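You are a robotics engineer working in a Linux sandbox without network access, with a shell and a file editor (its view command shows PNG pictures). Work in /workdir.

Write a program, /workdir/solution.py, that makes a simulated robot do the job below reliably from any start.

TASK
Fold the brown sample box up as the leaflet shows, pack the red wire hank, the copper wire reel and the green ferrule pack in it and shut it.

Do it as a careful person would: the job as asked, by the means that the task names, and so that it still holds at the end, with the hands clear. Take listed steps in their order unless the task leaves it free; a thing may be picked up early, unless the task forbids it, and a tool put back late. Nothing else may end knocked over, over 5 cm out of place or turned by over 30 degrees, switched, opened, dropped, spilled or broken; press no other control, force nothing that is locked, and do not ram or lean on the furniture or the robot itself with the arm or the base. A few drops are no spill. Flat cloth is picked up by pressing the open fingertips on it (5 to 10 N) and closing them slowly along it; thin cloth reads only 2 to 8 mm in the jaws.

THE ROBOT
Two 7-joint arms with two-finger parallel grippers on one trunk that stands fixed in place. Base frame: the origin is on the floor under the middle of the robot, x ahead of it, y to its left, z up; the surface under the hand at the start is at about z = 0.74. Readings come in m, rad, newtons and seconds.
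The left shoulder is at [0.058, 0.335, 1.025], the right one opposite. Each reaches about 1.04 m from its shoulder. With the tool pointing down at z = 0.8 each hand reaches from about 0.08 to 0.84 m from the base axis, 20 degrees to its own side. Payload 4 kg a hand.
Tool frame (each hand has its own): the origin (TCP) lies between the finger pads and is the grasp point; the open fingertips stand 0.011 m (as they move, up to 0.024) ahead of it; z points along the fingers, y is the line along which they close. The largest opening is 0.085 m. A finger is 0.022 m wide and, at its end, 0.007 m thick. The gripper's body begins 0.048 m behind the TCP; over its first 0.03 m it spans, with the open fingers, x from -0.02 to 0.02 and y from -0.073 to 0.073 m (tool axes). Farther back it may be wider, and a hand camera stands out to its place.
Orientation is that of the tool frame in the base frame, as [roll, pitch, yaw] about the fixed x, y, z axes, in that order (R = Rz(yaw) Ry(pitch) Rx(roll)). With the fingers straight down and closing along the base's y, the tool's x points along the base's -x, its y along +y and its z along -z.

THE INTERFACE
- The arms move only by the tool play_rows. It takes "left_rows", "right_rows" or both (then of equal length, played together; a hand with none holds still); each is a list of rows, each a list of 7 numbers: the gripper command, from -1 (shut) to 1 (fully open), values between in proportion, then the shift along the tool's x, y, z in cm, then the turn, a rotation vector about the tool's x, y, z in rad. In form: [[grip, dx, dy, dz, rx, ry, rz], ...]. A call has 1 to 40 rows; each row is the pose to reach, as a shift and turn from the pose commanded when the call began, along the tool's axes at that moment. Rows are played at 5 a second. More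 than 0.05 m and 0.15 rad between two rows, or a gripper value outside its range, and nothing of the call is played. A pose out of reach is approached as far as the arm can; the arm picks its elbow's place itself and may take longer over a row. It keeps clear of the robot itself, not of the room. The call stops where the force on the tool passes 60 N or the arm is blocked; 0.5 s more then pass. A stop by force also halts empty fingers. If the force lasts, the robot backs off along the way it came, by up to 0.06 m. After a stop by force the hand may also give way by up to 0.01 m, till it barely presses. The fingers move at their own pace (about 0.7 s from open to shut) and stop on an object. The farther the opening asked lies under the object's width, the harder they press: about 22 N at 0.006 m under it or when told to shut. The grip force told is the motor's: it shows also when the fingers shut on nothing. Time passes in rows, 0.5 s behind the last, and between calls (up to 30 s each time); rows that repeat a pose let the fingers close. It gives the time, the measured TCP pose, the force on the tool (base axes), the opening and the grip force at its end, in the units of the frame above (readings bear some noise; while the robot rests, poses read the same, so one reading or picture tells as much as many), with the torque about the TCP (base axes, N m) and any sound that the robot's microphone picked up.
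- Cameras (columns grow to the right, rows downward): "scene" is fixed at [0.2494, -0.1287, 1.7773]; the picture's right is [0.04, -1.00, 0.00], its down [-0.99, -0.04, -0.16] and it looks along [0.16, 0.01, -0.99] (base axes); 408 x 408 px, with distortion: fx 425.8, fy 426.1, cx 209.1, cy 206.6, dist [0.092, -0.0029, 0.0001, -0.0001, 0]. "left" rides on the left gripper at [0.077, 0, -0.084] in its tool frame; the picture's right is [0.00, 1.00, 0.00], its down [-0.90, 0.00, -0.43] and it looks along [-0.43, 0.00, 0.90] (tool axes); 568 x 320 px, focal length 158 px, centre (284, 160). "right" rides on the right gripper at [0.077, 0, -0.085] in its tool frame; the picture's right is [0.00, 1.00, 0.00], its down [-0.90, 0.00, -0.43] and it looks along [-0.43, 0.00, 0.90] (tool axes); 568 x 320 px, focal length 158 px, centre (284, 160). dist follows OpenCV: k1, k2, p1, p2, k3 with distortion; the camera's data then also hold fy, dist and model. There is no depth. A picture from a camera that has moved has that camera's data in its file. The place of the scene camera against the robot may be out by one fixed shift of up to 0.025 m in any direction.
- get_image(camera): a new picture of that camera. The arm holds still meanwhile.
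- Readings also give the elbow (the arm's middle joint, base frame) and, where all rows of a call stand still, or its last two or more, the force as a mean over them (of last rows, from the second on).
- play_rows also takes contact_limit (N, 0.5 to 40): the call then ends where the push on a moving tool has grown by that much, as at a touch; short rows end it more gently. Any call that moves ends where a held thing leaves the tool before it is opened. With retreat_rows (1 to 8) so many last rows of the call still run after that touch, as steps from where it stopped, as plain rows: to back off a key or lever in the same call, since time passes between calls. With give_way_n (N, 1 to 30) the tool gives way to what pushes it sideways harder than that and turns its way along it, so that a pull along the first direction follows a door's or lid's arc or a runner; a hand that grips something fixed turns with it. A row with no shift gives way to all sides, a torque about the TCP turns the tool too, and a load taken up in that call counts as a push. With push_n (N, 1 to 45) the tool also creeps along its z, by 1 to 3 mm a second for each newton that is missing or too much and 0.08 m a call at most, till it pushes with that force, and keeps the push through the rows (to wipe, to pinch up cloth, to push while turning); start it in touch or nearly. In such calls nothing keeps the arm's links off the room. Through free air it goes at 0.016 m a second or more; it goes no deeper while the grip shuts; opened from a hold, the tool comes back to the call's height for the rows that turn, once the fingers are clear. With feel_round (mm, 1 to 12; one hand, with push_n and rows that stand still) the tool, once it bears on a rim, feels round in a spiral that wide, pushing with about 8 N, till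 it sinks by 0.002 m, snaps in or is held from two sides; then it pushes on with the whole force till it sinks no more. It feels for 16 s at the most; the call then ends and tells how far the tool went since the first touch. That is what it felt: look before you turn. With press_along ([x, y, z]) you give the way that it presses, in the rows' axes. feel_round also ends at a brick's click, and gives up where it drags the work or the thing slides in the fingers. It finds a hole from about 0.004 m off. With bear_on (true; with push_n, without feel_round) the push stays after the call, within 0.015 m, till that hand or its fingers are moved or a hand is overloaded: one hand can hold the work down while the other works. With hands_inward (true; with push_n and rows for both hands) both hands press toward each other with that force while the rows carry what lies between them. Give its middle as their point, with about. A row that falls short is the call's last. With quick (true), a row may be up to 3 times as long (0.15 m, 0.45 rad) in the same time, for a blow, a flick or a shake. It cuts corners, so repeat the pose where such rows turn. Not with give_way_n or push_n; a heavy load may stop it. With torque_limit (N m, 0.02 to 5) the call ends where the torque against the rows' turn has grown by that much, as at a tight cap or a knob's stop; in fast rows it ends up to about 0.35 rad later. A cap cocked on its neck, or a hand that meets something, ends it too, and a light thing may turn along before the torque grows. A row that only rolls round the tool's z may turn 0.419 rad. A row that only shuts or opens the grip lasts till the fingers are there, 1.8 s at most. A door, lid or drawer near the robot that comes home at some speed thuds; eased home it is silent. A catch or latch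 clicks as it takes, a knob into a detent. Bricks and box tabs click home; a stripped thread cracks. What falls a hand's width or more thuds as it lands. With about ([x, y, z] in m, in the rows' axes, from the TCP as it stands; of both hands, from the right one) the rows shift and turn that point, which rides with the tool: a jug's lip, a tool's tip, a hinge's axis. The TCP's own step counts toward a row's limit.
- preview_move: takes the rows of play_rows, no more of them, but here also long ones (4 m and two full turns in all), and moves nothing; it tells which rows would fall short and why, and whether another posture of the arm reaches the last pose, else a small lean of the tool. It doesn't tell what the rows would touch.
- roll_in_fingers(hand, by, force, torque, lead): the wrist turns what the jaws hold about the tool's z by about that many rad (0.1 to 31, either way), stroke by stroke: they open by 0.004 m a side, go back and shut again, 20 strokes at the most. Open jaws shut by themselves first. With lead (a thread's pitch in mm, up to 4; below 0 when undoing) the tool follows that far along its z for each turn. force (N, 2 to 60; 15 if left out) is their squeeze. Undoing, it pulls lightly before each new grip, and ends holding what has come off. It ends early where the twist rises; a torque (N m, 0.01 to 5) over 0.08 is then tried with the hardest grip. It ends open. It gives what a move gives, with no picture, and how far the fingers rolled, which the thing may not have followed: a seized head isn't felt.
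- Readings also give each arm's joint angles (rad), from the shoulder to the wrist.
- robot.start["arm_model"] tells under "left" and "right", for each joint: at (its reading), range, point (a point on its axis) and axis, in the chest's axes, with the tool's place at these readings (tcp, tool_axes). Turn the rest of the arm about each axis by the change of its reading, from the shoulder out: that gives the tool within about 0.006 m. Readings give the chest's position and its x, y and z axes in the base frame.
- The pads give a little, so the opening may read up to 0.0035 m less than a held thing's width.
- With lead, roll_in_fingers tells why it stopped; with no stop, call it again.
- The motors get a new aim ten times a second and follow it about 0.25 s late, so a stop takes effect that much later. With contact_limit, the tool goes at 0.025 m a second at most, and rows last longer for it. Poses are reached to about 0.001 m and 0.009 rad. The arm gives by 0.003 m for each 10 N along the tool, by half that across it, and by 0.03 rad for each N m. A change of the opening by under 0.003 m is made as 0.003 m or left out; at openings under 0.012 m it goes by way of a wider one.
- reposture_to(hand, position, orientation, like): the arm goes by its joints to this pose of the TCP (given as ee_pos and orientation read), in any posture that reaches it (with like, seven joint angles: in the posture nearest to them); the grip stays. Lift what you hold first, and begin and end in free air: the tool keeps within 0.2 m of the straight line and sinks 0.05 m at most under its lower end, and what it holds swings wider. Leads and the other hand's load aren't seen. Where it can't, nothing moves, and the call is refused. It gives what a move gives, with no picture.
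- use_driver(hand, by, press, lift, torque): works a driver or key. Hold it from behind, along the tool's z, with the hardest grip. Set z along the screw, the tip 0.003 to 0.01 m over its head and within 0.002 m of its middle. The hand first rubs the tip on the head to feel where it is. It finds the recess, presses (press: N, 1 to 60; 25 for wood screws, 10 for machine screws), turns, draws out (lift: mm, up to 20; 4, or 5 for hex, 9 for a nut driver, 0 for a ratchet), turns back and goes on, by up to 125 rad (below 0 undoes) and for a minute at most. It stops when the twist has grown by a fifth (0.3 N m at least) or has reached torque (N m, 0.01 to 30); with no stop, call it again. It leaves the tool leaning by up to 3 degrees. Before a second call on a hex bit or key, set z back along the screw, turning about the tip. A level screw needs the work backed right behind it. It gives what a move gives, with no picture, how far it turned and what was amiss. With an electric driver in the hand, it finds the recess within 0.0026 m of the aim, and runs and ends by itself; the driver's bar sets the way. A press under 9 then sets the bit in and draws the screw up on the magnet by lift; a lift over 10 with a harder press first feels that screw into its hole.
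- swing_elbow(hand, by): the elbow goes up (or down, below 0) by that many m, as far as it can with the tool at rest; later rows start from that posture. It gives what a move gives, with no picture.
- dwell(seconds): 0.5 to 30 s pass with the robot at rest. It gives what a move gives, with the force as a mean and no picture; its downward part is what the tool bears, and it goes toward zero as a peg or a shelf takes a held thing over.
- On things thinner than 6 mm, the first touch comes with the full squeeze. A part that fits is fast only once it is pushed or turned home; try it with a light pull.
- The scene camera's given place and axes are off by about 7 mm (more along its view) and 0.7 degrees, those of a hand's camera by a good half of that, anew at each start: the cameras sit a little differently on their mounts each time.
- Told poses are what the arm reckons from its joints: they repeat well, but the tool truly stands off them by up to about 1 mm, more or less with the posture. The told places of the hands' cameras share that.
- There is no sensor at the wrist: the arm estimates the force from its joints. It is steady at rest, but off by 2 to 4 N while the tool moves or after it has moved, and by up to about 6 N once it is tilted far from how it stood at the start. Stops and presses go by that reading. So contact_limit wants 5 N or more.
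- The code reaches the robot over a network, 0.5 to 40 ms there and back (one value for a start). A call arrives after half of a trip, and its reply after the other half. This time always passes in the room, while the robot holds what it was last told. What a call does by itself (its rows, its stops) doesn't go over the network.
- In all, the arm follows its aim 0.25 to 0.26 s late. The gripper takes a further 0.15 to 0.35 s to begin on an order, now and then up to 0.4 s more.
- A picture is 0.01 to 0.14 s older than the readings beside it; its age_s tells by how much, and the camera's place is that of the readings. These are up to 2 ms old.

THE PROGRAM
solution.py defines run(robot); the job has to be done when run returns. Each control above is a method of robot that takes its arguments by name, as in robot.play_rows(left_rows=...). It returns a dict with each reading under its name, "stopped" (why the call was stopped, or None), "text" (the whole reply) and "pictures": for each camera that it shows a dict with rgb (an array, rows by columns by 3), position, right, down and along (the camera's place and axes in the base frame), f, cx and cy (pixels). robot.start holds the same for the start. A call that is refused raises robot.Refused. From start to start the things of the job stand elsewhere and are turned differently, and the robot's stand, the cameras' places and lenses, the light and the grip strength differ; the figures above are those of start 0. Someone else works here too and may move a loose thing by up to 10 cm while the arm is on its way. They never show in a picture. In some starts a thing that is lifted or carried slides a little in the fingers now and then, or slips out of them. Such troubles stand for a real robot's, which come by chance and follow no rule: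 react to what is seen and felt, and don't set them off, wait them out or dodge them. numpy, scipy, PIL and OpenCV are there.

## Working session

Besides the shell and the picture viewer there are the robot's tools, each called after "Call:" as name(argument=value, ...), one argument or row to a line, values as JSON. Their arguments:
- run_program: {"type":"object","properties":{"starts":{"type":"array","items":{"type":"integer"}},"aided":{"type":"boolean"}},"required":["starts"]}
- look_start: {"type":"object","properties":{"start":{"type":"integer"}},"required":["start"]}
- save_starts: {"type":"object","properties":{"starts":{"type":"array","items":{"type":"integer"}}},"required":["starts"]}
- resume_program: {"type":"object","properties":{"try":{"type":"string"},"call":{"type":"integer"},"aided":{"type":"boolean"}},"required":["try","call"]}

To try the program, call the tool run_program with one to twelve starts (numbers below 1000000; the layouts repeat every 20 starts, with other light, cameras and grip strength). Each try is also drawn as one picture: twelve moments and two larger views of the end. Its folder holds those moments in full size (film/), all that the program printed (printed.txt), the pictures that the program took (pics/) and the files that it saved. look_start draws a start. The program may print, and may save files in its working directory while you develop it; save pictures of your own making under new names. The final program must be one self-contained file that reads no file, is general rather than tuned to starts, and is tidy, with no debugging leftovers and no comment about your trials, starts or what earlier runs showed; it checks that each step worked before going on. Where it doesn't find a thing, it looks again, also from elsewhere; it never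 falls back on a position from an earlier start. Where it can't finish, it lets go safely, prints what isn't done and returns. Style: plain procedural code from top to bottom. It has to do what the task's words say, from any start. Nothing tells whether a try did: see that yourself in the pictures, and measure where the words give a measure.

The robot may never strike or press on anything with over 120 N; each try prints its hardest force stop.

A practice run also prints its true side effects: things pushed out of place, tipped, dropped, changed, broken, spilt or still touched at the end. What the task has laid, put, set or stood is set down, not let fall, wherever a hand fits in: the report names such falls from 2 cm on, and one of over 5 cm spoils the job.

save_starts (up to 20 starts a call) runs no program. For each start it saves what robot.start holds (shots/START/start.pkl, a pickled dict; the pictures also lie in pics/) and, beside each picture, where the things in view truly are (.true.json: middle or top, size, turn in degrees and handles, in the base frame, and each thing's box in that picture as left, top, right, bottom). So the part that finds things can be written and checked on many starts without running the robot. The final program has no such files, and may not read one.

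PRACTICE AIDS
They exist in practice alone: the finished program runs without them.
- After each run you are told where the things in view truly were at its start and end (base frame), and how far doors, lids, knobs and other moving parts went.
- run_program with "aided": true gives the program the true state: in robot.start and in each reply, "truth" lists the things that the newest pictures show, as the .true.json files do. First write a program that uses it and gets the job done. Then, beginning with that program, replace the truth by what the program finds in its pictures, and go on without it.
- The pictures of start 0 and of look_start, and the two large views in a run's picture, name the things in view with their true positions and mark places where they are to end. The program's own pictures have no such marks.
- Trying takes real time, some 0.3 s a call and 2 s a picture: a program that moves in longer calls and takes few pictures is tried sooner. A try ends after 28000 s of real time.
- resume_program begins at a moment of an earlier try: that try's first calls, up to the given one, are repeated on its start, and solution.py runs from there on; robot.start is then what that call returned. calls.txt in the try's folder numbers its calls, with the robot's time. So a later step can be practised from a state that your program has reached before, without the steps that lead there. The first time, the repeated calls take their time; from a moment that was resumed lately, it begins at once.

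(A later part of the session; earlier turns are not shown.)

```bash
cd /workdir && wc -l src/*.py && cat src/a_head.py src/b_move.py
```

```text
  160 src/a_head.py
  235 src/b_move.py
  340 src/c_see.py
  319 src/d_carry.py
  415 src/e_fold.py
   91 src/f_run.py
 1560 total
"""Fold the sample box, pack the hank, the reel and the ferrule pack in it, and shut it.

Lengths are in mm, angles in degrees and forces in N. The box frame lies on the table under the
middle of the box's floor: u runs across the box, v from the front wall toward the lid, z up.
A pose is (TCP position, tool axes, opening) in the base frame.
"""
import itertools
import re
from types import SimpleNamespace

import cv2
import numpy as np
from scipy import ndimage
from scipy.optimize import least_squares
from scipy.spatial.transform import Rotation

LEFT, RIGHT = "left", "right"
HANDS = (LEFT, RIGHT)
SHOULDER = {LEFT: (58, 335), RIGHT: (58, -335)}
TABLE = 740.0
CARD = 3.0
OPEN = 85.0
CAMERA_OUT = 77.0
TRIES = 5
UP = np.array([0.0, 0.0, 1.0])
FRONT, BACK, FAR = (0, -1), (0, 1), (-1, 0)

HANK, REEL, PACK = "red wire hank", "copper wire reel", "green ferrule pack"
SIZE = {HANK: (103, 39, 18), REEL: (52, 52, 20), PACK: (60, 40, 20)}
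RADIUS = {HANK: 54, REEL: 26, PACK: 36}
BERTH = {HANK: (0, 44), REEL: (36, -19), PACK: (-32, -22)}

CELL = 4.0
MAP_X, MAP_Y = np.arange(100, 950, CELL), np.arange(-800, 700, CELL)

S = SimpleNamespace()


class Trouble(Exception):
    """An attempt went wrong and may be made again."""


class Unfinished(Exception):
    """The job cannot be finished."""


def sin(angle):
    return np.sin(np.radians(angle))


def cos(angle):
    return np.cos(np.radians(angle))


def wrap(angle, middle=0.0, period=360.0):
    return (angle - middle + period / 2) % period - period / 2 + middle


def rotation(vector):
    return cv2.Rodrigues(np.array(vector, float))[0]


def about(axis, angle):
    return rotation(np.radians(angle) * np.array(axis, float))


# ---------------------------------------------------------------- the shape of the box

def mirrored(half):
    return half + [(-u, v) for u, v in half[::-1]]


def blank():
    """The panels of the flat blank: parent, a point on the hinge, outward direction, outline."""
    panels = {
        "floor": (None, (0, 0), BACK, mirrored([(81.5, -88.2), (81.5, 84.9)])),
        "front": ("floor", (0, -88.2), FRONT, mirrored([(83, -141.4), (83, -88.2)])),
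        "top": ("front", (0, -141.4), FRONT, mirrored([(79.5, -148.1), (79.5, -141.4)])),
        "inner": ("top", (0, -148.1), FRONT, mirrored(
            [(26, -199.3), (28, -202.5), (58, -202.5), (60, -199.3), (75.5, -199.3), (78, -148.1)])),
        "back": ("floor", (0, 84.9), BACK, mirrored([(81.5, 84.9), (81.5, 137.8)])),
        "lid": ("back", (0, 137.8), BACK, mirrored([(77, 137.8), (77, 301.1)])),
        "flap": ("lid", (0, 301.1), BACK, mirrored([(72, 301.1), (60, 346.1)])),
    }
    side = [(81.5, -84.9), (134.7, -84.9), (134.7, 81.5), (81.5, 81.5)]
    ear = [(84.2, 0), (133.2, 0), (133.2, 39.8), (123.2, 59.8), (84.2, 59.8)]
    wing = [(77, 143.5), (86, 146), (95, 151.5), (104, 160.5), (113, 174), (122, 192), (122, 276), (77, 293.5)]
    for s in (1, -1):
        panels["side", s] = ("floor", (s * 81.5, 0), (s, 0), [(s * u, v) for u, v in side])
        panels["wing", s] = ("lid", (s * 77, 0), (s, 0), [(s * u, v) for u, v in wing])
        for e, end in ((-1, -84.9), (1, 81.5)):
            panels["ear", s, e] = (("side", s), (0, end), (0, e), [(s * u, end + e * v) for u, v in ear])
    return panels


PANELS = blank()
OUTER_HINGES = {("side", 1), ("side", -1), ("wing", 1), ("wing", -1), "back"}


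def corner_points():
    """Panel numbers and flat places of the corners of both faces of all panels."""
    rows = [(i, *corner, z) for i, panel in enumerate(PANELS.values()) for z in (0, CARD) for corner in panel[3]]
    rows = np.array(rows, float)
    return rows[:, 0].astype(int), rows[:, 1:]


def rim_points(spacing=5):
    """Panel numbers, flat places and directions of points along the edges of all panels."""
    rows = []
    for i, (_, _, _, outline) in enumerate(PANELS.values()):
        for a, b in zip(np.array(outline), np.roll(outline, -1, axis=0)):
            length = np.linalg.norm(b - a)
            count = int(length / spacing)
            for k, z in itertools.product(range(count), (0, CARD)):
                rows.append((i, *(a + (b - a) * (k + 0.5) / count), z, *((b - a) / length), 0))
    rows = np.array(rows)
    return rows[:, 0].astype(int), rows[:, 1:4], rows[:, 4:]


CORNERS, RIM = corner_points(), rim_points()


def folded(box, panel, points):
    """Where points of the flat blank are in the base frame, at the box's place and hinge angles."""
    placed = {None: (about(UP, box["yaw"]), np.array([box["x"], box["y"], TABLE]))}
    for name, (parent, point, out, _) in PANELS.items():
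        axes, shift = placed[parent]
        bend = about((out[1], -out[0], 0), box.get(name, 0))
        hinge = np.array([*point, CARD / 2])
        placed[name] = (axes @ bend, shift + axes @ (hinge - bend @ hinge))
    axes = np.array([placed[name][0] for name in PANELS])[panel]
    shift = np.array([placed[name][1] for name in PANELS])[panel]
    return np.einsum("nij,nj->ni", axes, points) + shift


def silhouette(box, to_pixels, shape):
    """A mask of the box under a mapping from the base frame to (column, row)."""
    mask = np.zeros(shape, np.uint8)
    pixels = np.round(to_pixels(folded(box, *CORNERS)).clip(-9000, 9000)).astype("i4")
    for i in range(len(PANELS)):
        cv2.fillConvexPoly(mask, cv2.convexHull(pixels[CORNERS[0] == i]), 1)
    return mask


def raised(hinge):
    return S.box.get(hinge, 0) > 15


def box_axes():
    return about(UP, S.box["yaw"])


def from_box(point):
    return box_axes() @ np.array(point, float) + [S.box["x"], S.box["y"], TABLE]


def to_box(point):
    return (np.array(point, float) - [S.box["x"], S.box["y"], TABLE]) @ box_axes()


# ---------------------------------------------------------------- moving the hands

DOWNWARD = np.diag([1.0, -1.0, -1.0])
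MIDDLE_YAW = {LEFT: -30.0, RIGHT: 30.0}


def tip_length(opening):
    """How far the fingertips stand ahead of the TCP."""
    return np.sqrt(57.5 ** 2 - (opening / 2 - 5.7) ** 2) - 33


def tool(toward, lean, camera):
    """Axes of a downward tool that leans toward one level direction and has its camera toward another."""
    yaw = np.degrees(np.arctan2(camera[1], camera[0]))
    return about((-toward[1], toward[0], 0), lean) @ about(UP, yaw) @ DOWNWARD


def over_table(x, y, height, yaw, opening):
    """The pose of an upright tool with its fingertips at a height over the table."""
    return np.array([x, y, TABLE + height + tip_length(opening)]), about(UP, yaw) @ DOWNWARD, opening


def at(point, axes, opening=0.0):
    """The pose with the middle of the fingertips at a point of the box frame."""
    axes = box_axes() @ axes
    return from_box(point) - axes[:, 2] * tip_length(opening), axes, opening


def finger_at(point, axes, opening, finger):
    """The pose with the inner edge of one fingertip (+1: the one at the tool's +y) at a point."""
    return at(np.array(point, float) - finger * axes[:, 1] * opening / 2, axes, opening)


def shifted(hand, by):
    position, axes, opening = S.aim[hand]
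    return position + box_axes() @ np.array(by, float), axes, opening


def gripping(hand, opening):
    return (*S.aim[hand][:2], opening)


def width(hand):
    return 1000 * S.reply[hand + "_gripper_width"]


def measured(hand):
    axes = Rotation.from_euler("xyz", S.reply[hand + "_orientation"]).as_matrix()
    return 1000 * np.array(S.reply[hand + "_ee_pos"]), axes, width(hand)


def tip_of(pose):
    return to_box(pose[0] + pose[1][:, 2] * tip_length(pose[2]))


def tip(hand):
    return tip_of(measured(hand))


def force(hand):
    return np.array(S.reply[hand + "_contact_force"]) @ box_axes()


def call(control, **arguments):
    try:
        S.reply = getattr(S.robot, control)(**arguments)
    except S.robot.Refused as refusal:
        raise Trouble(f"{control} was refused: {refusal}")
    for line in S.reply["text"].splitlines():
        if line.startswith("heard"):
            S.clicks += line.count("click")


def wait(seconds):
    call("dwell", seconds=seconds)


def adopt_pose(hand):
    S.aim[hand] = (*measured(hand)[:2], S.aim[hand][2])


def lean_and_yaw(hand, axes):
    """The tool's lean as a rotation vector, and its yaw within the wrist's range."""
    pivot = np.cross(-UP, axes[:, 2])
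    size = np.linalg.norm(pivot)
    lean = pivot * np.arctan2(size, -axes[2, 2]) / max(size, 1e-12)
    x = rotation(-lean) @ axes[:, 0]
    return lean, wrap(np.degrees(np.arctan2(x[1], x[0])), MIDDLE_YAW[hand])


def between(hand, a, b, t):
    (lean_a, yaw_a), (lean_b, yaw_b) = lean_and_yaw(hand, a[1]), lean_and_yaw(hand, b[1])
    axes = rotation(lean_a + (lean_b - lean_a) * t) @ about(UP, yaw_a + (yaw_b - yaw_a) * t) @ DOWNWARD
    return a[0] + (b[0] - a[0]) * t, axes, a[2] + (b[2] - a[2]) * t


def turn_size(hand, a, b):
    """An upper bound, in rad, of the turn from one pose to another."""
    (lean_a, yaw_a), (lean_b, yaw_b) = lean_and_yaw(hand, a[1]), lean_and_yaw(hand, b[1])
    lean, yaw = np.linalg.norm(lean_b - lean_a), abs(np.radians(yaw_b - yaw_a))
    return np.hypot(lean, yaw) + 0.3 * min(lean, yaw)


def row(start, pose):
    shift = (pose[0] - start[0]) @ start[1] / 10
    turn = Rotation.from_matrix(start[1].T @ pose[1]).as_rotvec()
    return [float(value) for value in (np.clip(2 * pose[2] / OPEN - 1, -1, 1), *shift, *turn)]


def subdivide(paths, step):
    """Cut the hands' paths into equally many short pieces."""
    count = max(len(path) for path in paths.values())
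    paths = {hand: [S.aim[hand]] + path + path[-1:] * (count - len(path)) for hand, path in paths.items()}
    pieces = {hand: [] for hand in paths}
    for i in range(count):
        parts = 1
        for hand, path in paths.items():
            distance = np.linalg.norm(path[i + 1][0] - path[i][0])
            parts = max(parts, int(np.ceil(max(distance / step, turn_size(hand, path[i], path[i + 1]) / 0.14))))
        for hand, path in paths.items():
            pieces[hand] += [between(hand, path[i], path[i + 1], (k + 1) / parts) for k in range(parts)]
    return pieces


def move_both(paths, step=40, touch=None, roughly=False):
    """Take the hands through their poses together, at most step mm a row.

    With touch, the move ends where the push grows by that much, and True is returned. With
    roughly, a pose may be out of reach. It goes on where card has only slid out from between open
    fingers. Any other stop raises Trouble.
    """
    pieces = subdivide({hand: path if isinstance(path, list) else [path] for hand, path in paths.items()}, step)
    options = {"contact_limit": touch} if touch else {}
    while all(pieces.values()):
        count = 40
        for hand, poses in pieces.items():
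            turns = np.cumsum([turn_size(hand, a, b) for a, b in zip([S.aim[hand]] + poses, poses)])
            count = min(count, max(1, int((turns < 2.6).sum())))
        rows = {hand + "_rows": [row(S.aim[hand], pose) for pose in poses[:count]] for hand, poses in pieces.items()}
        call("play_rows", **rows, **options)
        unhanded = re.search(r"row (\d+) \((\w+) hand\): the held thing left", S.reply["stopped"] or "")
        if unhanded and S.aim[unhanded[2]][2] > 0:
            rest = {hand: pieces[hand][int(unhanded[1]) - 1:] if hand in pieces else S.aim[hand] for hand in HANDS}
            for hand in HANDS:
                adopt_pose(hand)
            return move_both(rest, step, touch, roughly)
        for hand, poses in pieces.items():
            S.aim[hand], pieces[hand] = poses[count - 1], poses[count:]
        if S.reply["stopped"]:
            for hand in HANDS:
                adopt_pose(hand)
            if touch and "as was asked" in S.reply["text"]:
                return True
            raise Trouble(S.reply["stopped"])
        for hand in pieces:
            if f"{hand} hand out of reach" in S.reply["text"]:
                miss = np.linalg.norm(measured(hand)[0] - S.aim[hand][0])
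                if miss > 2:
                    adopt_pose(hand)
                if miss > 6 and not roughly:
                    raise Trouble(f"the {hand} hand cannot reach")
    return False


def move(hand, path, **options):
    return move_both({hand: path}, **options)


def approach(paths):
    """Move slowly through what should be free air."""
    if move_both(paths, step=10, touch=15):
        raise Trouble("something is in the way of the fingers")


def press(hand, place, axes, push, height=CARD):
    """Set the shut fingers on a surface of that height and bear on it."""
    approach({hand: at((*place, height + 12), axes)})
    unloaded = force(hand)
    lowest_corner = abs(axes[2, 0]) * 11 + abs(axes[2, 1]) * 6.5
    move(hand, at((*place, height + lowest_corner - 1), axes), step=6)
    for share in (0.45, 0.8, 1, 1):
        missing = share * push * UP - (force(hand) - unloaded)
        move(hand, [shifted(hand, -0.5 * missing)] * 2)


def lift(hand, by):
    """Take the load off a hand and raise it."""
    position, axes, _ = measured(hand)
    move(hand, [(position + UP * z, axes, S.aim[hand][2]) for z in (3, by)])
    if np.linalg.norm(measured(hand)[0] - S.aim[hand][0]) > 2.5:
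        adopt_pose(hand)


def rise(height):
    """Raise both hands straight up until their fingertips are at least that high."""
    paths = {hand: shifted(hand, UP * max(0, height - tip_of(S.aim[hand])[2])) for hand in HANDS}
    if min(tip_of(S.aim[hand])[2] for hand in HANDS) < height - 5:
        move_both(paths, roughly=True)


def take_posture():
    """Bring both arms into a posture with the elbows up and the cameras ahead."""
    for hand, y in ((LEFT, 0.2), (RIGHT, -0.27)):
        call("reposture_to", hand=hand, position=[0.42, y, 1.03], orientation=[np.pi, 0, 0],
             like=[0.35, 0.25, 0, 1.7, 0, 1.2, -0.35])
        adopt_pose(hand)


def back_off():
    """Set down or let go of what the hands hold, and draw them back along their fingers."""
    for hand in HANDS:
        try:
            move(hand, [S.aim[hand]] * 3, roughly=True)
            if S.aim[hand][2] == 0 and width(hand) > 10:
                move(hand, shifted(hand, UP * (2 - tip(hand)[2])), step=5, touch=6)
            if S.aim[hand][2] == 0 and width(hand) > 1.5:
                move(hand, [gripping(hand, min(OPEN, width(hand) + 14))] * 3)
            position, axes, opening = S.aim[hand]
            move(hand, (position - 60 * axes[:, 2], axes, opening), step=10, roughly=True)
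            adopt_pose(hand)
        except Trouble as trouble:
            print(f"While drawing back: {trouble}")


def attempt(action, *arguments):
    """Do something; if it goes wrong, say so and draw back. Tell whether it went through."""
    try:
        action(*arguments)
        return True
    except Trouble as trouble:
        print(f"Trying again: {trouble}")
        back_off()
        return False
```

```bash
cd /workdir && cat src/d_carry.py
```

```text
# ---------------------------------------------------------------- carrying the things

def hand_for(*places):
    """The hand that reaches all these places most easily; the left one where it can."""
    def strain(hand):
        distances = [np.hypot(*np.subtract(place[:2], SHOULDER[hand])) for place in places]
        return max(270 - min(distances), max(distances) - 740, 0)

    return min(HANDS, key=strain)


def clear_height():
    """The height at which fingertips, or a thing held between them, pass over the box's walls."""
    return 72 if raised(("side", 1)) else 34


def make_way_for(hand):
    """Send the other hand up and to its own side."""
    other, side = (RIGHT, -1) if hand == LEFT else (LEFT, 1)
    rise(290 if raised("back") else 150)
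    move(other, over_table(400, side * 420, 290, 0, OPEN), roughly=True)


def obstacles(name):
    """Points on the edges of the box and of the other things, with their heights over the table."""
    points = [folded(S.box, *RIM[:2]) - TABLE * UP]
    ring = np.array([(cos(angle), sin(angle), 0) for angle in range(0, 360, 6)])
    for other, (x, y, yaw) in S.things.items():
        if other != name:
            outline = ring if other == REEL else ring / np.abs(ring).max(axis=1, keepdims=True)
            points.append((outline * SIZE[other] / 2) @ about(UP, -yaw) + (x, y, SIZE[other][2]))
    points = np.vstack(points)
    return points[points[:, 2] > 10]


def finger_room(points, x, y, yaw, opening):
    """How far upright fingers, with their tips at height zero, stay from these points."""
    along, across, height = ((points - (x, y, 0)) @ about(UP, yaw)).T
    room = np.maximum(np.abs(along) - np.interp(height, (20, 56), (11, 18)),
                      np.abs(across) - opening / 2 - np.minimum(6 + 0.5 * height, 29))
    return room[height > 0].min(initial=99)


def best_grasp(name, hand, place, points):
    """The room round the fingers, up to 6 mm, and the yaw and opening that give it."""
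    x, y, yaw = place
    yaws = sorted(range(-75, 91, 15), key=abs) if name == REEL else [yaw]
    grasps = itertools.product((SIZE[name][1] + 20, SIZE[name][1] + 11), wrap(np.array(yaws), MIDDLE_YAW[hand], 180))
    return max(((min(finger_room(points, x, y, yaw, opening), 6), yaw, opening) for opening, yaw in grasps),
               key=lambda grasp: grasp[0])


def gap(points, place):
    return np.hypot(*(points[:, :2] - place).T).min(initial=999)


def place_beside(name, points):
    """The freer one of the two places to which a thing on edge can be tipped."""
    x, y, yaw = S.things[name]
    return max((np.array([x - by * sin(yaw), y + by * cos(yaw)]) for by in (35, -35)), key=lambda end: gap(points, end))


def place_with_room(name, hand, points):
    """The nearest place, in a straight way from a thing, where the fingers fit round it best."""
    *start, yaw = S.things[name]
    most_room, best = 0, place_beside(name, points)
    for distance, angle in itertools.product(range(10, 91, 10), range(0, 360, 15)):
        way = np.linspace(start, np.add(start, (distance * cos(angle), distance * sin(angle))), 8)
        passable = min(gap(points, place) for place in way) > min(gap(points, start) - 1, 32)
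        if passable and distance_from(*way[-1])[~S.room].min() > RADIUS[name]:
            room = best_grasp(name, hand, (*way[-1], yaw), points)[0]
            if room > most_room:
                most_room, best = room, way[-1]
    return best


def place_aside(name, taken):
    """The nearest place for a thing that is well clear of a part of the map and of the other things."""
    spare = np.minimum(distance_to(taken) - 45, distance_to(~S.room) - 25)
    for other, place in S.things.items():
        if other != name:
            spare = np.minimum(spare, distance_from(*place[:2]) - RADIUS[other] - 30)
    reach = distance_from(*SHOULDER[LEFT])
    spare = np.minimum(spare - RADIUS[name], np.minimum(reach - 300, 690 - reach))
    merit = 50 * np.minimum(spare, 0) - distance_from(*S.things[name][:2])
    i, j = np.unravel_index(np.argmax(merit), merit.shape)
    return MAP_X[i], MAP_Y[j]


def floor_under(name):
    return CARD if np.abs(to_box((*S.things[name][:2], 0))[:2]).max() < 82 else 0


def close_look(name, hand):
    """Note a thing's place from a picture taken straight above it. Tell whether it seems to lie flat and free."""
    for _ in range(4):
        x, y, yaw = S.things[name]
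        yaw = 0 if name == REEL else wrap(yaw, MIDDLE_YAW[hand], 180)
        pose = over_table(x - CAMERA_OUT * cos(yaw), y - CAMERA_OUT * sin(yaw), 115, yaw, OPEN)
        picture, = pictures_from({hand: pose})
        flat = find_thing(name, picture, (x, y))
        place = flat or find_thing(name, picture, (x, y), upset=True)
        if place is None:
            del S.things[name]
            seek_thing(name)
            raise Trouble(f"the {name} is not where it was")
        S.things[name] = place
        if np.hypot(place[0] - x, place[1] - y) < 20:
            return bool(flat)
    raise Trouble(f"the place of the {name} stays unclear")


def touch_top(name, hand, off_middle=0):
    """Set the shut fingertips on a thing, and tell the height of its top."""
    place, yaw = np.add(S.things[name][:2], off_middle), 90 if hand == LEFT else -90
    move(hand, [over_table(*place, height, yaw, 0) for height in (115, 95)])
    if not move(hand, over_table(*place, 10, yaw, 0), step=5, touch=7):
        raise Trouble(f"the {name} is not under the fingers")
    return tip(hand)[2]


def drag(name, hand, end):
    """Draw a thing to a place under the shut fingertips. If it lies in the box, the right hand holds that still."""
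    *start, yaw = S.things[name]
    way = end - start
    ahead = way / np.linalg.norm(way)
    touch_top(name, hand, 4 * ahead)
    u, v, _ = to_box((*start, 0))
    if hand == LEFT and raised("back") and max(abs(u), abs(v)) < 72:
        holder = (RIGHT, (-np.copysign(82, u), 45), tool(BACK, 12, BACK))
        move(RIGHT, over_spot(holder))
        press(*holder, 12, height=55)
    position, axes, _ = S.aim[hand]
    move(hand, [(position + (*by, -2), axes, 0) for by in ((0, 0), (0, 0), way + 4 * ahead)], step=6)
    S.things[name] = (*end, yaw)
    lift(hand, 100)


def pick_up(name, hand, yaw, opening, floor):
    """Grip a thing with the fingertips just over a height. It is unsettled till it has been set down in its place."""
    x, y, _ = S.things[name]
    S.unsettled = name
    move(hand, [over_table(x, y, height, yaw, opening) for height in (115, max(clear_height(), floor + 30))])
    if move(hand, over_table(x, y, floor + 4, yaw, opening), step=5, touch=9) and tip(hand)[2] > floor + 9:
        raise Trouble(f"a finger came down on something beside the {name}")
    position, axes, _ = over_table(x, y, floor + 3, yaw, opening - 15)
    move(hand, [(position, axes, 0)] * 4)
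    if not 12 < width(hand) < opening - 3:
        raise Trouble(f"the {name} is not in the fingers")


def move_holding(name, hand, path, **options):
    """Move a hand with a thing in it, and keep track of the thing's place in case it falls."""
    held = width(hand)
    try:
        move(hand, [(*pose[:2], 0) for pose in path], **options)
    finally:
        position, axes, _ = measured(hand)
        S.things[name] = (*position[:2], lean_and_yaw(hand, axes)[1])
    if width(hand) < held - 8:
        raise Trouble(f"the {name} slipped out of the fingers")


def let_go(hand):
    position, axes, held = measured(hand)
    move(hand, [(position, axes, held + 11)] * 4)
    move(hand, [(position - back * axes[:, 2], axes, held + 11) for back in (30, 110)], step=15)


def lay_flat(name, hand, top):
    """Deal with a thing that stands on edge, leans or lies on another.

    It is pinched by its top and let go on the bare table at a slant from which it topples flat. Where
    the fingers do not fit, and every other time, it is tipped over by a fingertip instead.
    """
    (x, y, yaw), (length, breadth, thickness), points = S.things[name], SIZE[name], obstacles(name)
    grasps = [(wrap(yaw + turn, MIDDLE_YAW[hand], 180), span + 12, camera_toward)
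              for turn, span, camera_toward in ((0, breadth, FAR), (90, length, BACK), (0, thickness, FAR))]
    grasps = [g for g in grasps if g[1] < OPEN and finger_room(points - (top - 17) * UP, x, y, *g[:2]) >= 0]
    if not grasps or S.fumbles % 2 == 0 or (name == REEL and top > 48 and S.fumbles == 1):
        drag(name, hand, place_beside(name, points))
        return
    yaw, opening, camera_toward = grasps[0]
    u, v, _ = to_box((*place_aside(name, footprint(S.box)), 0))
    slanted = tool(FRONT, 33, camera_toward)
    pick_up(name, hand, yaw, opening, top - 17)
    move_holding(name, hand, [over_table(x, y, 115, yaw, 0)], step=12)
    move_holding(name, hand, [at((u, v, height), slanted) for height in (115, 70)], step=20)
    move_holding(name, hand, [at((u, v, 5), slanted)], step=4, touch=7)
    let_go(hand)


def carry(name, x, y, yaw=None):
    """Pick a thing up and set it down at a place; without a yaw it stays turned as it is.

    A thing that is upset, or leaves no room for the fingers, is only laid flat or drawn free.
    """
    if name not in S.things:
        seek_thing(name)
    hand = hand_for(S.things[name], (x, y))
    make_way_for(hand)
    flat, floor = close_look(name, hand), floor_under(name)
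    S.fumbles += 1
    if name == S.unsettled or not flat:
        top = touch_top(name, hand)
        lift(hand, 100 - top)
        if not flat or top > floor + SIZE[name][2] + 6:
            lay_flat(name, hand, top)
            return
    points = obstacles(name)
    room, old_yaw, opening = best_grasp(name, hand, S.things[name], points)
    if room < 0:
        drag(name, hand, place_with_room(name, hand, points))
        return
    pick_up(name, hand, old_yaw, opening, floor)
    yaw = old_yaw if yaw is None else wrap(yaw, MIDDLE_YAW[hand], 180)
    route, held = np.linspace(S.things[name][:2], (x, y), 21), width(hand)
    from_box_edge = ndimage.map_coordinates(distance_to(footprint(S.box)), to_cells(route).T[::-1], order=1)
    heights = 3 + np.where(ndimage.binary_dilation(from_box_edge < RADIUS[name] + 25), clear_height(), 34)
    move_holding(name, hand, [over_table(*route[0], z, old_yaw, held) for z in (floor + 11, heights[0])], step=12)
    move_holding(name, hand, [over_table(*place, z, turned, held) for place, z, turned
                              in zip(route, heights, np.linspace(old_yaw, yaw, len(route)))], step=20)
    move_holding(name, hand, [over_table(x, y, -1, yaw, held)], step=4, touch=7)
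    let_go(hand)
    S.unsettled, S.fumbles = None, 0


def needs_settling(name):
    """Whether a thing has fallen or was fumbled, and it is still worth trying to set it down properly."""
    return name == S.unsettled and S.fumbles < 8


def unsettled_first():
    return sorted(SIZE, key=needs_settling, reverse=True)


# ---------------------------------------------------------------- a place to work

def choose_workplace():
    """A place for the blank, lid to the right, that both hands reach and that has room on either side."""
    def place(x):
        return {"x": x, "y": -65 + 1.5 * max(0, 430 - x), "yaw": 180.0}

    def merit(x):
        strip = S.room[:, (MAP_Y > place(x)["y"] - 320) & (MAP_Y < place(x)["y"] + 160)]
        blocked = MAP_X[~strip.all(axis=1)] - x
        spare = min(np.min(-blocked[blocked <= 0], initial=300) - 150, np.min(blocked[blocked > 0], initial=300) - 165)
        return min(spare, 20) - 0.1 * abs(x - 430)

    S.workplace = place(max(np.arange(360.0, 580, 4), key=merit))


def way_to_workplace():
    """The box's places on its way to the workplace."""
    turn = wrap(S.workplace["yaw"] - S.box["yaw"])
    way = np.array([S.workplace["x"] - S.box["x"], S.workplace["y"] - S.box["y"], turn])
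    count = int(max(np.hypot(*way[:2]) / 10, abs(turn) / 3)) + 1
    start = np.array([S.box["x"], S.box["y"], S.box["yaw"]])
    return [dict(zip(("x", "y", "yaw"), start + way * t)) for t in np.linspace(0, 1, count + 1)]


def off_workplace():
    off = np.hypot(S.workplace["x"] - S.box["x"], S.workplace["y"] - S.box["y"])
    return off > 20 or abs(wrap(S.workplace["yaw"] - S.box["yaw"])) > 6


def clear_way():
    """Set aside a thing that has fallen, or that lies where the box will be slid or folded."""
    way = way_to_workplace()
    before_front = [dict(place, y=place["y"] + 25) for place in (way[0], way[-1])]
    taken = sum(footprint(place) for place in way + before_front)
    for name in unsettled_first():
        if name not in S.things:
            continue
        if needs_settling(name) or distance_from(*S.things[name][:2])[taken > 0].min() < RADIUS[name] + 25:
            carry(name, *place_aside(name, taken))
            return True
    return False


def slide_box():
    """Slide the box toward the workplace under one fingertip of each hand."""
    turn = wrap(S.workplace["yaw"] - S.box["yaw"])
    way = way_to_workplace()
    way = way[:int(len(way) * 45 / max(abs(turn), 45)) + 1]
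    line = about(UP, wrap(S.workplace["yaw"] - way[-1]["yaw"]))[:2, 1]
    spots = {LEFT: -(45 if raised("front") else 110) * line, RIGHT: 102 * line}
    axes = {LEFT: tool(-line, 10, -line), RIGHT: tool(line, 10, line)}

    def poses(heights):
        return {hand: at((*spots[hand], height), axes[hand]) for hand, height in zip(HANDS, heights)}

    move_both(poses((clear_height() + 20,) * 2))
    approach(poses((12, 12)))
    unloaded, depths = np.array([force(hand)[2] for hand in HANDS]), np.ones(2)
    for _ in range(3):
        move_both({hand: [pose] * 2 for hand, pose in poses(depths).items()}, step=6)
        depths -= 0.4 * (12 - ([force(hand)[2] for hand in HANDS] - unloaded))
    paths = {hand: [] for hand in HANDS}
    for place in way[1:]:
        S.box.update(place)
        for hand, pose in poses(depths).items():
            paths[hand].append(pose)
    move_both(paths)
    move_both(poses((10, 10)), step=6)


def prepare():
    """Do one thing that is needed before folding can go on. Tell whether there was any."""
    if raised("back"):
        return False
    if clear_way():
        return True
    if off_workplace():
        slide_box()
        return True
    return False
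```

```bash
cd /workdir && cat src/c_see.py
```

```text
# ---------------------------------------------------------------- pictures

def take_picture(hand):
    """A hand's picture, with measures of how far each pixel is card (warm) or table (blue)."""
    call("get_image", camera=hand)
    picture = dict(S.reply["pictures"][hand], hand=hand)
    red, _, blue = np.moveaxis(picture["rgb"].astype("f4"), 2, 0)
    picture["contrast"] = red - blue
    picture["warmth"] = (red - blue) / (red + blue + 20)
    picture["card"] = np.clip(picture["warmth"] / 0.15, -1, 1)
    return picture


def pictures_from(poses):
    move_both(poses, roughly=True)
    for hand in poses:
        if np.linalg.norm(measured(hand)[0] - S.aim[hand][0]) > 2.5:
            adopt_pose(hand)
    return [take_picture(hand) for hand in poses]


def camera(picture):
    """The place and axes of a picture's camera, corrected for how it sits on its mount."""
    axes = np.array([picture["right"], picture["down"], picture["along"]]).T
    mount = S.mount[picture["hand"]]
    return 1000 * np.array(picture["position"]) + axes @ mount[:3], axes @ rotation(np.radians(mount[3:]))


def project(picture, points):
    eye, axes = camera(picture)
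    seen = (points - eye) @ axes
    return seen[..., :2] / np.maximum(seen[..., 2:], 10) * picture["f"] + [picture["cx"] - 0.5, picture["cy"] - 0.5]


def sample(image, pixels):
    pixels = pixels.astype("f4")
    return cv2.remap(image, pixels[..., 0], pixels[..., 1], cv2.INTER_LINEAR, borderValue=0)


def from_above(picture, image, height=0.0, xs=MAP_X, ys=MAP_Y):
    """An image as a map of a level plane, with rows along x and columns along y."""
    x, y = np.meshgrid(xs, ys, indexing="ij")
    return sample(image, project(picture, np.dstack([x, y, np.full_like(x, TABLE + height)])))


def to_cells(points):
    return (points[..., 1::-1] - [MAP_Y[0], MAP_X[0]]) / CELL


def table_behind(picture, points):
    """Where the lines of sight through points meet the plane of the table."""
    eye = camera(picture)[0]
    return eye + (points - eye) * (TABLE - eye[2]) / np.minimum(points[:, 2:] - eye[2], -10)


def disc(radius):
    size = 2 * int(round(radius)) + 1
    return cv2.getStructuringElement(cv2.MORPH_ELLIPSE, (size, size))


def in_room(places):
    """Which of a grid of places lie on the free part of the table."""
    return sample(S.room.astype("f4"), to_cells(places)) > 0


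def distance_from(x, y):
    return np.hypot(MAP_X[:, None] - x, MAP_Y[None, :] - y)


def distance_to(mask):
    return ndimage.distance_transform_edt(mask == 0) * CELL


# ---------------------------------------------------------------- finding the box

def search_box(pictures, yaws, within):
    """Find the box coarsely, by laying its silhouette over maps of the pictures."""
    maps = [from_above(picture, picture["card"]) for picture in pictures]
    allowed = distance_from(S.box["x"], S.box["y"]) <= within
    found = []
    for yaw in yaws:
        box, score = dict(S.box, yaw=yaw), 0
        for picture, seen in zip(pictures, maps):
            def to_pattern(points):
                return (table_behind(picture, points)[:, 1::-1] - [box["y"], box["x"]]) / CELL + 110

            inside = silhouette(box, to_pattern, (221, 221))
            ring = cv2.dilate(inside, disc(25 / CELL)) - inside
            pattern = inside / inside.sum() - ring / ring.sum()
            score = score + cv2.filter2D(seen, -1, pattern, borderType=cv2.BORDER_CONSTANT)
        i, j = np.unravel_index(np.argmax(np.where(allowed, score, -np.inf)), score.shape)
        found.append((score[i, j], MAP_X[i], MAP_Y[j], yaw))
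    S.box.update(zip(("x", "y", "yaw"), max(found)[1:]))


def search_angles(pictures, choices, expected_box):
    """Take the hinge angles, out of the choices, at which the box covers most card and least table."""
    expected = np.array([expected_box.get(hinge, 0) for hinge in choices], float)

    def score(angles):
        box = {**S.box, **dict(zip(choices, angles))}
        covered = sum(p["card"][silhouette(box, lambda points: project(p, points), p["card"].shape) > 0].sum()
                      for p in pictures)
        return covered - np.abs(angles - expected).sum()

    S.box.update(zip(choices, max([expected, *itertools.product(*choices.values())], key=score)))


def match_outline(picture, reach):
    """Pair points of the box's outline with edges between card and table, up to reach pixels away."""
    panel, points, along = RIM
    pixels = project(picture, folded(S.box, panel, points))
    tangent = project(picture, folded(S.box, panel, points + along)) - pixels
    length = np.linalg.norm(tangent, axis=1)
    normal = tangent[:, ::-1] * [1, -1] / (length[:, None] + 1e-9)
    rows, columns = picture["card"].shape
    mask = 255 * silhouette(S.box, lambda p: 3 * project(picture, p) + 1, (3 * rows, 3 * columns))

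    def covered(offset):
        return sample(mask, 3 * (pixels + normal * offset)[None] + 1)[0] > 127

    ahead, behind = covered(0.6), covered(-0.6)
    normal[ahead] *= -1
    keep = (ahead != behind) & ~covered(3) & (length > 0.1)
    keep &= (pixels > 3).all(axis=1) & (pixels < [columns - 4, rows - 4]).all(axis=1)
    if not keep.any():
        return None
    panel, points, pixels, normal = panel[keep], points[keep], pixels[keep], normal[keep]
    offsets = np.arange(-reach - 2, reach + 2.1, 0.5)
    lines = pixels[:, None] + normal[:, None] * offsets[:, None]
    warmth, contrast = sample(picture["warmth"], lines), sample(picture["contrast"], lines)
    edge = (contrast[:, 4:-5] > 0) & (contrast[:, 5:-4] <= 0) & (warmth[:, :-9] > 0.1) & (warmth[:, 9:] < -0.25)
    hit = edge.any(axis=1)
    i, j = np.arange(len(hit)), np.argmin(np.where(edge, np.abs(offsets[4:-5]), 99), axis=1) + 4
    offset = offsets[j] + 0.5 * contrast[i, j] / np.maximum(contrast[i, j] - contrast[i, j + 1], 1e-6)
    on_table = in_room(table_behind(picture, folded(S.box, panel, points))[None])[0]
    missed = ~hit & ((warmth < -0.25).all(axis=1) | ((warmth > 0.15).all(axis=1) & on_table))
    return SimpleNamespace(picture=picture, panel=panel[hit], points=points[hit], normal=normal[hit],
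                           pixels=(pixels + normal * offset[:, None])[hit], missed=missed.sum())


def fit_box(pictures, reaches, hinges=(), calibrate=False):
    """Fit the box's place, with some hinges or the cameras' mounts, to its outline. Tell the share that fits."""
    keys = ["x", "y", "yaw"] + [name for name in PANELS if name in S.box and name in hinges]
    start = np.array([S.box[key] for key in keys], float)
    values = np.r_[start, S.mount[LEFT], S.mount[RIGHT], S.edge_bias] if calibrate else start

    def misfit(values, matches):
        S.box.update(zip(keys, values))
        if calibrate:
            S.mount, S.edge_bias = {LEFT: values[-13:-7], RIGHT: values[-7:-1]}, values[-1]
        errors = [((project(m.picture, folded(S.box, m.panel, m.points)) - m.pixels) * m.normal).sum(axis=1)
                  for m in matches]
        pull = np.r_[np.full(3, 0.01), np.full(len(keys) - 3, 0.1)] * (values[:len(keys)] - start)
        return np.r_[np.concatenate(errors) - S.edge_bias, pull, 0.05 * values[len(keys):]]

    for reach in reaches:
        matches = [m for m in (match_outline(picture, reach) for picture in pictures) if m]
        hits = sum(len(m.panel) for m in matches)
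        if hits < 40:
            return 0.0
        values = least_squares(misfit, values, args=(matches,), loss="soft_l1", f_scale=max(0.4, reach / 6),
                               max_nfev=12).x
        close = (np.abs(misfit(values, matches)[:hits]) < 1.2).sum()
    return close / (hits + sum(m.missed for m in matches))


def look_at_box(hinges=()):
    """Look at the box from both ends and bring its place and its hinge angles up to date.

    hinges: groups of hinges that may have changed, each with the angles to try.
    """
    height = 290 if raised("back") else 190
    rise(height - 60)
    expected = dict(S.box)
    for higher, aside in ((0, 0), (70, 0), (40, -60), (40, 60)):
        S.box = dict(expected)
        pictures = pictures_from({LEFT: at((aside, -100, height + higher), tool(FRONT, 0, FRONT), OPEN),
                                  RIGHT: at((aside, 200, height + higher), tool(BACK, 0, BACK), OPEN)})
        for searches in (0, 2):
            S.box = dict(expected)
            for _ in range(searches):
                search_box(pictures, expected["yaw"] + np.arange(-45, 46, 3), within=180)
            for reaches in ((10, 6, 3), (6, 3, 2)):
                for choices in hinges:
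                    search_angles(pictures, choices, expected)
                share = fit_box(pictures, reaches, OUTER_HINGES.union(*hinges))
            if share > 0.8:
                note_things(pictures)
                return pictures
    S.box = expected
    raise Trouble("the box is not to be made out")


# ---------------------------------------------------------------- finding the table and the things

def overview():
    """Pictures of the whole working part of the table."""
    rise(230)
    pictures = []
    for x, lean in ((480, 0), (450, 24)):
        axes = tool(FAR, lean, (1, 0))
        pictures += pictures_from({hand: (np.array([x, y, TABLE + 320]), axes, OPEN)
                                   for hand, y in ((LEFT, 170), (RIGHT, -250))})
    return pictures


def footprint(box):
    return silhouette(box, to_cells, (len(MAP_X), len(MAP_Y)))


def map_table(pictures):
    """Map the table's top, and on it the room that is bare or holds only the things of the job."""
    blue = sum(from_above(p, (p["warmth"] < -0.25).astype("f4")) for p in pictures)
    other = sum(from_above(p, ((p["warmth"] > -0.25) & (p["rgb"].max(axis=2) > 90)).astype("f4")) for p in pictures)
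    bare = cv2.morphologyEx((blue > other).astype("u1"), cv2.MORPH_CLOSE, disc(1))
    labels, _ = ndimage.label(cv2.morphologyEx(bare, cv2.MORPH_OPEN, disc(24 / CELL)))
    large = np.flatnonzero(np.bincount(labels.ravel())[1:] * CELL ** 2 > 200 ** 2) + 1
    if not len(large):
        raise Trouble("the table is not to be made out")
    top = np.zeros_like(bare)
    cv2.fillConvexPoly(top, cv2.convexHull(cv2.findNonZero(np.isin(labels, large).astype("u1"))), 1)
    taken = (top & ~bare & ~cv2.dilate(footprint(S.box), disc(12 / CELL)) & 1).astype("u1")
    labels, _ = ndimage.label(cv2.morphologyEx(taken, cv2.MORPH_OPEN, disc(2)))
    large = np.flatnonzero(np.bincount(labels.ravel())[1:] * CELL ** 2 > 130 ** 2) + 1
    S.room = (top > 0) & ~np.isin(labels, large)


def has_colour_of(name, rgb):
    red, green, blue = np.moveaxis(rgb, 2, 0)
    if name == PACK:
        return (green - np.maximum(red, blue)) / (green + np.maximum(red, blue) + 20) > 0.06
    redness = (red - np.maximum(green, blue)) / (red + green + 20)
    yellowish = (green - blue) / (green + blue + 20) > 0.17
    return (redness > 0.28) & ~yellowish if name == HANK else (redness > 0.18) & yellowish


def find_patch(name, rgb, usable, grain, upset):
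    """The middle, as (row, column), and the direction of the patch of a thing's colour on a map."""
    colour = cv2.morphologyEx((has_colour_of(name, rgb) & usable).astype("u1"), cv2.MORPH_OPEN, disc(2 / grain))
    labels, count = ndimage.label(cv2.dilate(colour, disc((22 if name == HANK else 8) / grain)))
    if not count:
        return None
    largest = np.argmax(np.bincount(labels[colour > 0]))
    cells = np.argwhere((labels == largest) & (colour > 0))
    middle, sides, yaw = cv2.minAreaRect(cells.astype("f4"))
    size, seen = np.array(SIZE[name][:2]), grain * np.array([max(sides), min(sides)])
    least, most = ((28, 9), size + 55) if upset else ((0.85 * size[0], 15), size + 28)
    if (seen <= least).any() or (seen >= most).any():
        return None
    return middle, yaw if sides[0] > sides[1] else yaw + 90


def find_reel(rgb, usable, grain):
    """The middle of the reel's round top on a map: its rim is untinted, and paler than what lies round it."""
    red, green, _ = np.moveaxis(rgb, 2, 0)
    pale = np.log(np.dstack([np.minimum(red, green), rgb.min(axis=2)]) + 10)
    tinted = (np.minimum(red, green) < np.maximum(50, 0.65 * np.maximum(red, green))).astype("f4")

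    def around(image, radius):
        shifts = [np.c_[np.eye(2), radius / grain * np.array([cos(a), sin(a)])] for a in range(0, 360, 30)]
        return np.array([cv2.warpAffine(image, shift, red.shape[::-1], borderMode=cv2.BORDER_REPLICATE)
                         for shift in shifts])

    paler = np.sort((around(pale, 22) - around(pale, 31)).max(axis=3), axis=0)[1]
    score = np.where(usable & (around(tinted, 22).max(axis=0) < 0.5), paler, 0)
    if score.max() < 0.45:
        return None
    labels, _ = ndimage.label(score > 0.6 * score.max())
    return ndimage.center_of_mass(score, labels, labels.flat[np.argmax(score)]), 0.0


def find_thing(name, picture, near=None, upset=False):
    """A thing's (x, y, yaw) from one picture, or None.

    With near, it is sought finely about that place. With upset, it may stand on edge, lean or be partly hidden.
    """
    if near is None:
        grain, xs, ys = 2.0, np.arange(MAP_X[0], MAP_X[-1], 2.0), np.arange(MAP_Y[0], MAP_Y[-1], 2.0)
    else:
        grain, xs, ys = 1.0, near[0] + np.arange(-170.0, 170), near[1] + np.arange(-170.0, 170)
    height = 45 if upset else SIZE[name][2] * (1 if name == REEL else 0.6)
    rgb = from_above(picture, picture["rgb"].astype("f4"), height, xs, ys)
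    usable = in_room(np.dstack(np.meshgrid(xs, ys, indexing="ij")))
    found = find_reel(rgb, usable, grain) if name == REEL else None
    if not found and (upset or name != REEL):
        found = find_patch(name, rgb, usable, grain, upset)
    return found and (xs[0] + grain * found[0][0], ys[0] + grain * found[0][1], found[1])


def note_thing(name, pictures, upset=False):
    """Note where the pictures show a thing, trusting the steepest view most. Tell whether it was seen."""
    views = [(1.3, ())]
    for picture in pictures:
        place = find_thing(name, picture, upset=upset)
        if place:
            eye = camera(picture)[0]
            views.append((np.hypot(*(eye[:2] - place[:2])) / (eye[2] - TABLE), place))
    place = min(views)[1]
    if place:
        S.things[name] = place
    return bool(place)


def note_things(pictures):
    for name in SIZE:
        note_thing(name, pictures)


def survey():
    """Find the blank, calibrate both hand cameras on it, and map the table."""
    S.box, S.things = {"x": 450.0, "y": 0.0, "yaw": 180.0}, {}
    S.mount, S.edge_bias = {hand: np.zeros(6) for hand in HANDS}, 0.0
    wide = overview()
    search_box(wide, np.arange(0, 360, 4), within=600)
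    map_table(wide)
    if fit_box(wide, (16, 10, 6)) == 0:
        raise Trouble("the blank is not to be seen")
    x, y, _ = from_box((0, 60, 0))
    near = []
    for yaw in (90, -90):
        near += pictures_from({hand: over_table(np.clip(x, 400, 540), y + side * 160, 190, side * yaw, OPEN)
                               for hand, side in ((LEFT, 1), (RIGHT, -1))})
    if fit_box(wide + near, (16, 10, 6, 3, 2, 2), calibrate=True) < 0.8:
        raise Trouble("the pictures of the blank do not agree")
    map_table(wide + near)
    note_things(wide + near)


def seek_thing(name):
    """Search the table for a thing, from several places."""
    pictures = overview()
    for x, y in ((400, 330), (620, 330), (620, 60), (380, 60)):
        if note_thing(name, pictures):
            return
        pictures += pictures_from({LEFT: over_table(x, y, 290, 0, OPEN), RIGHT: over_table(x, y - 500, 290, 0, OPEN)})
    if not (note_thing(name, pictures) or note_thing(name, pictures, upset=True)):
        raise Trouble(f"the {name} is not to be seen")
```

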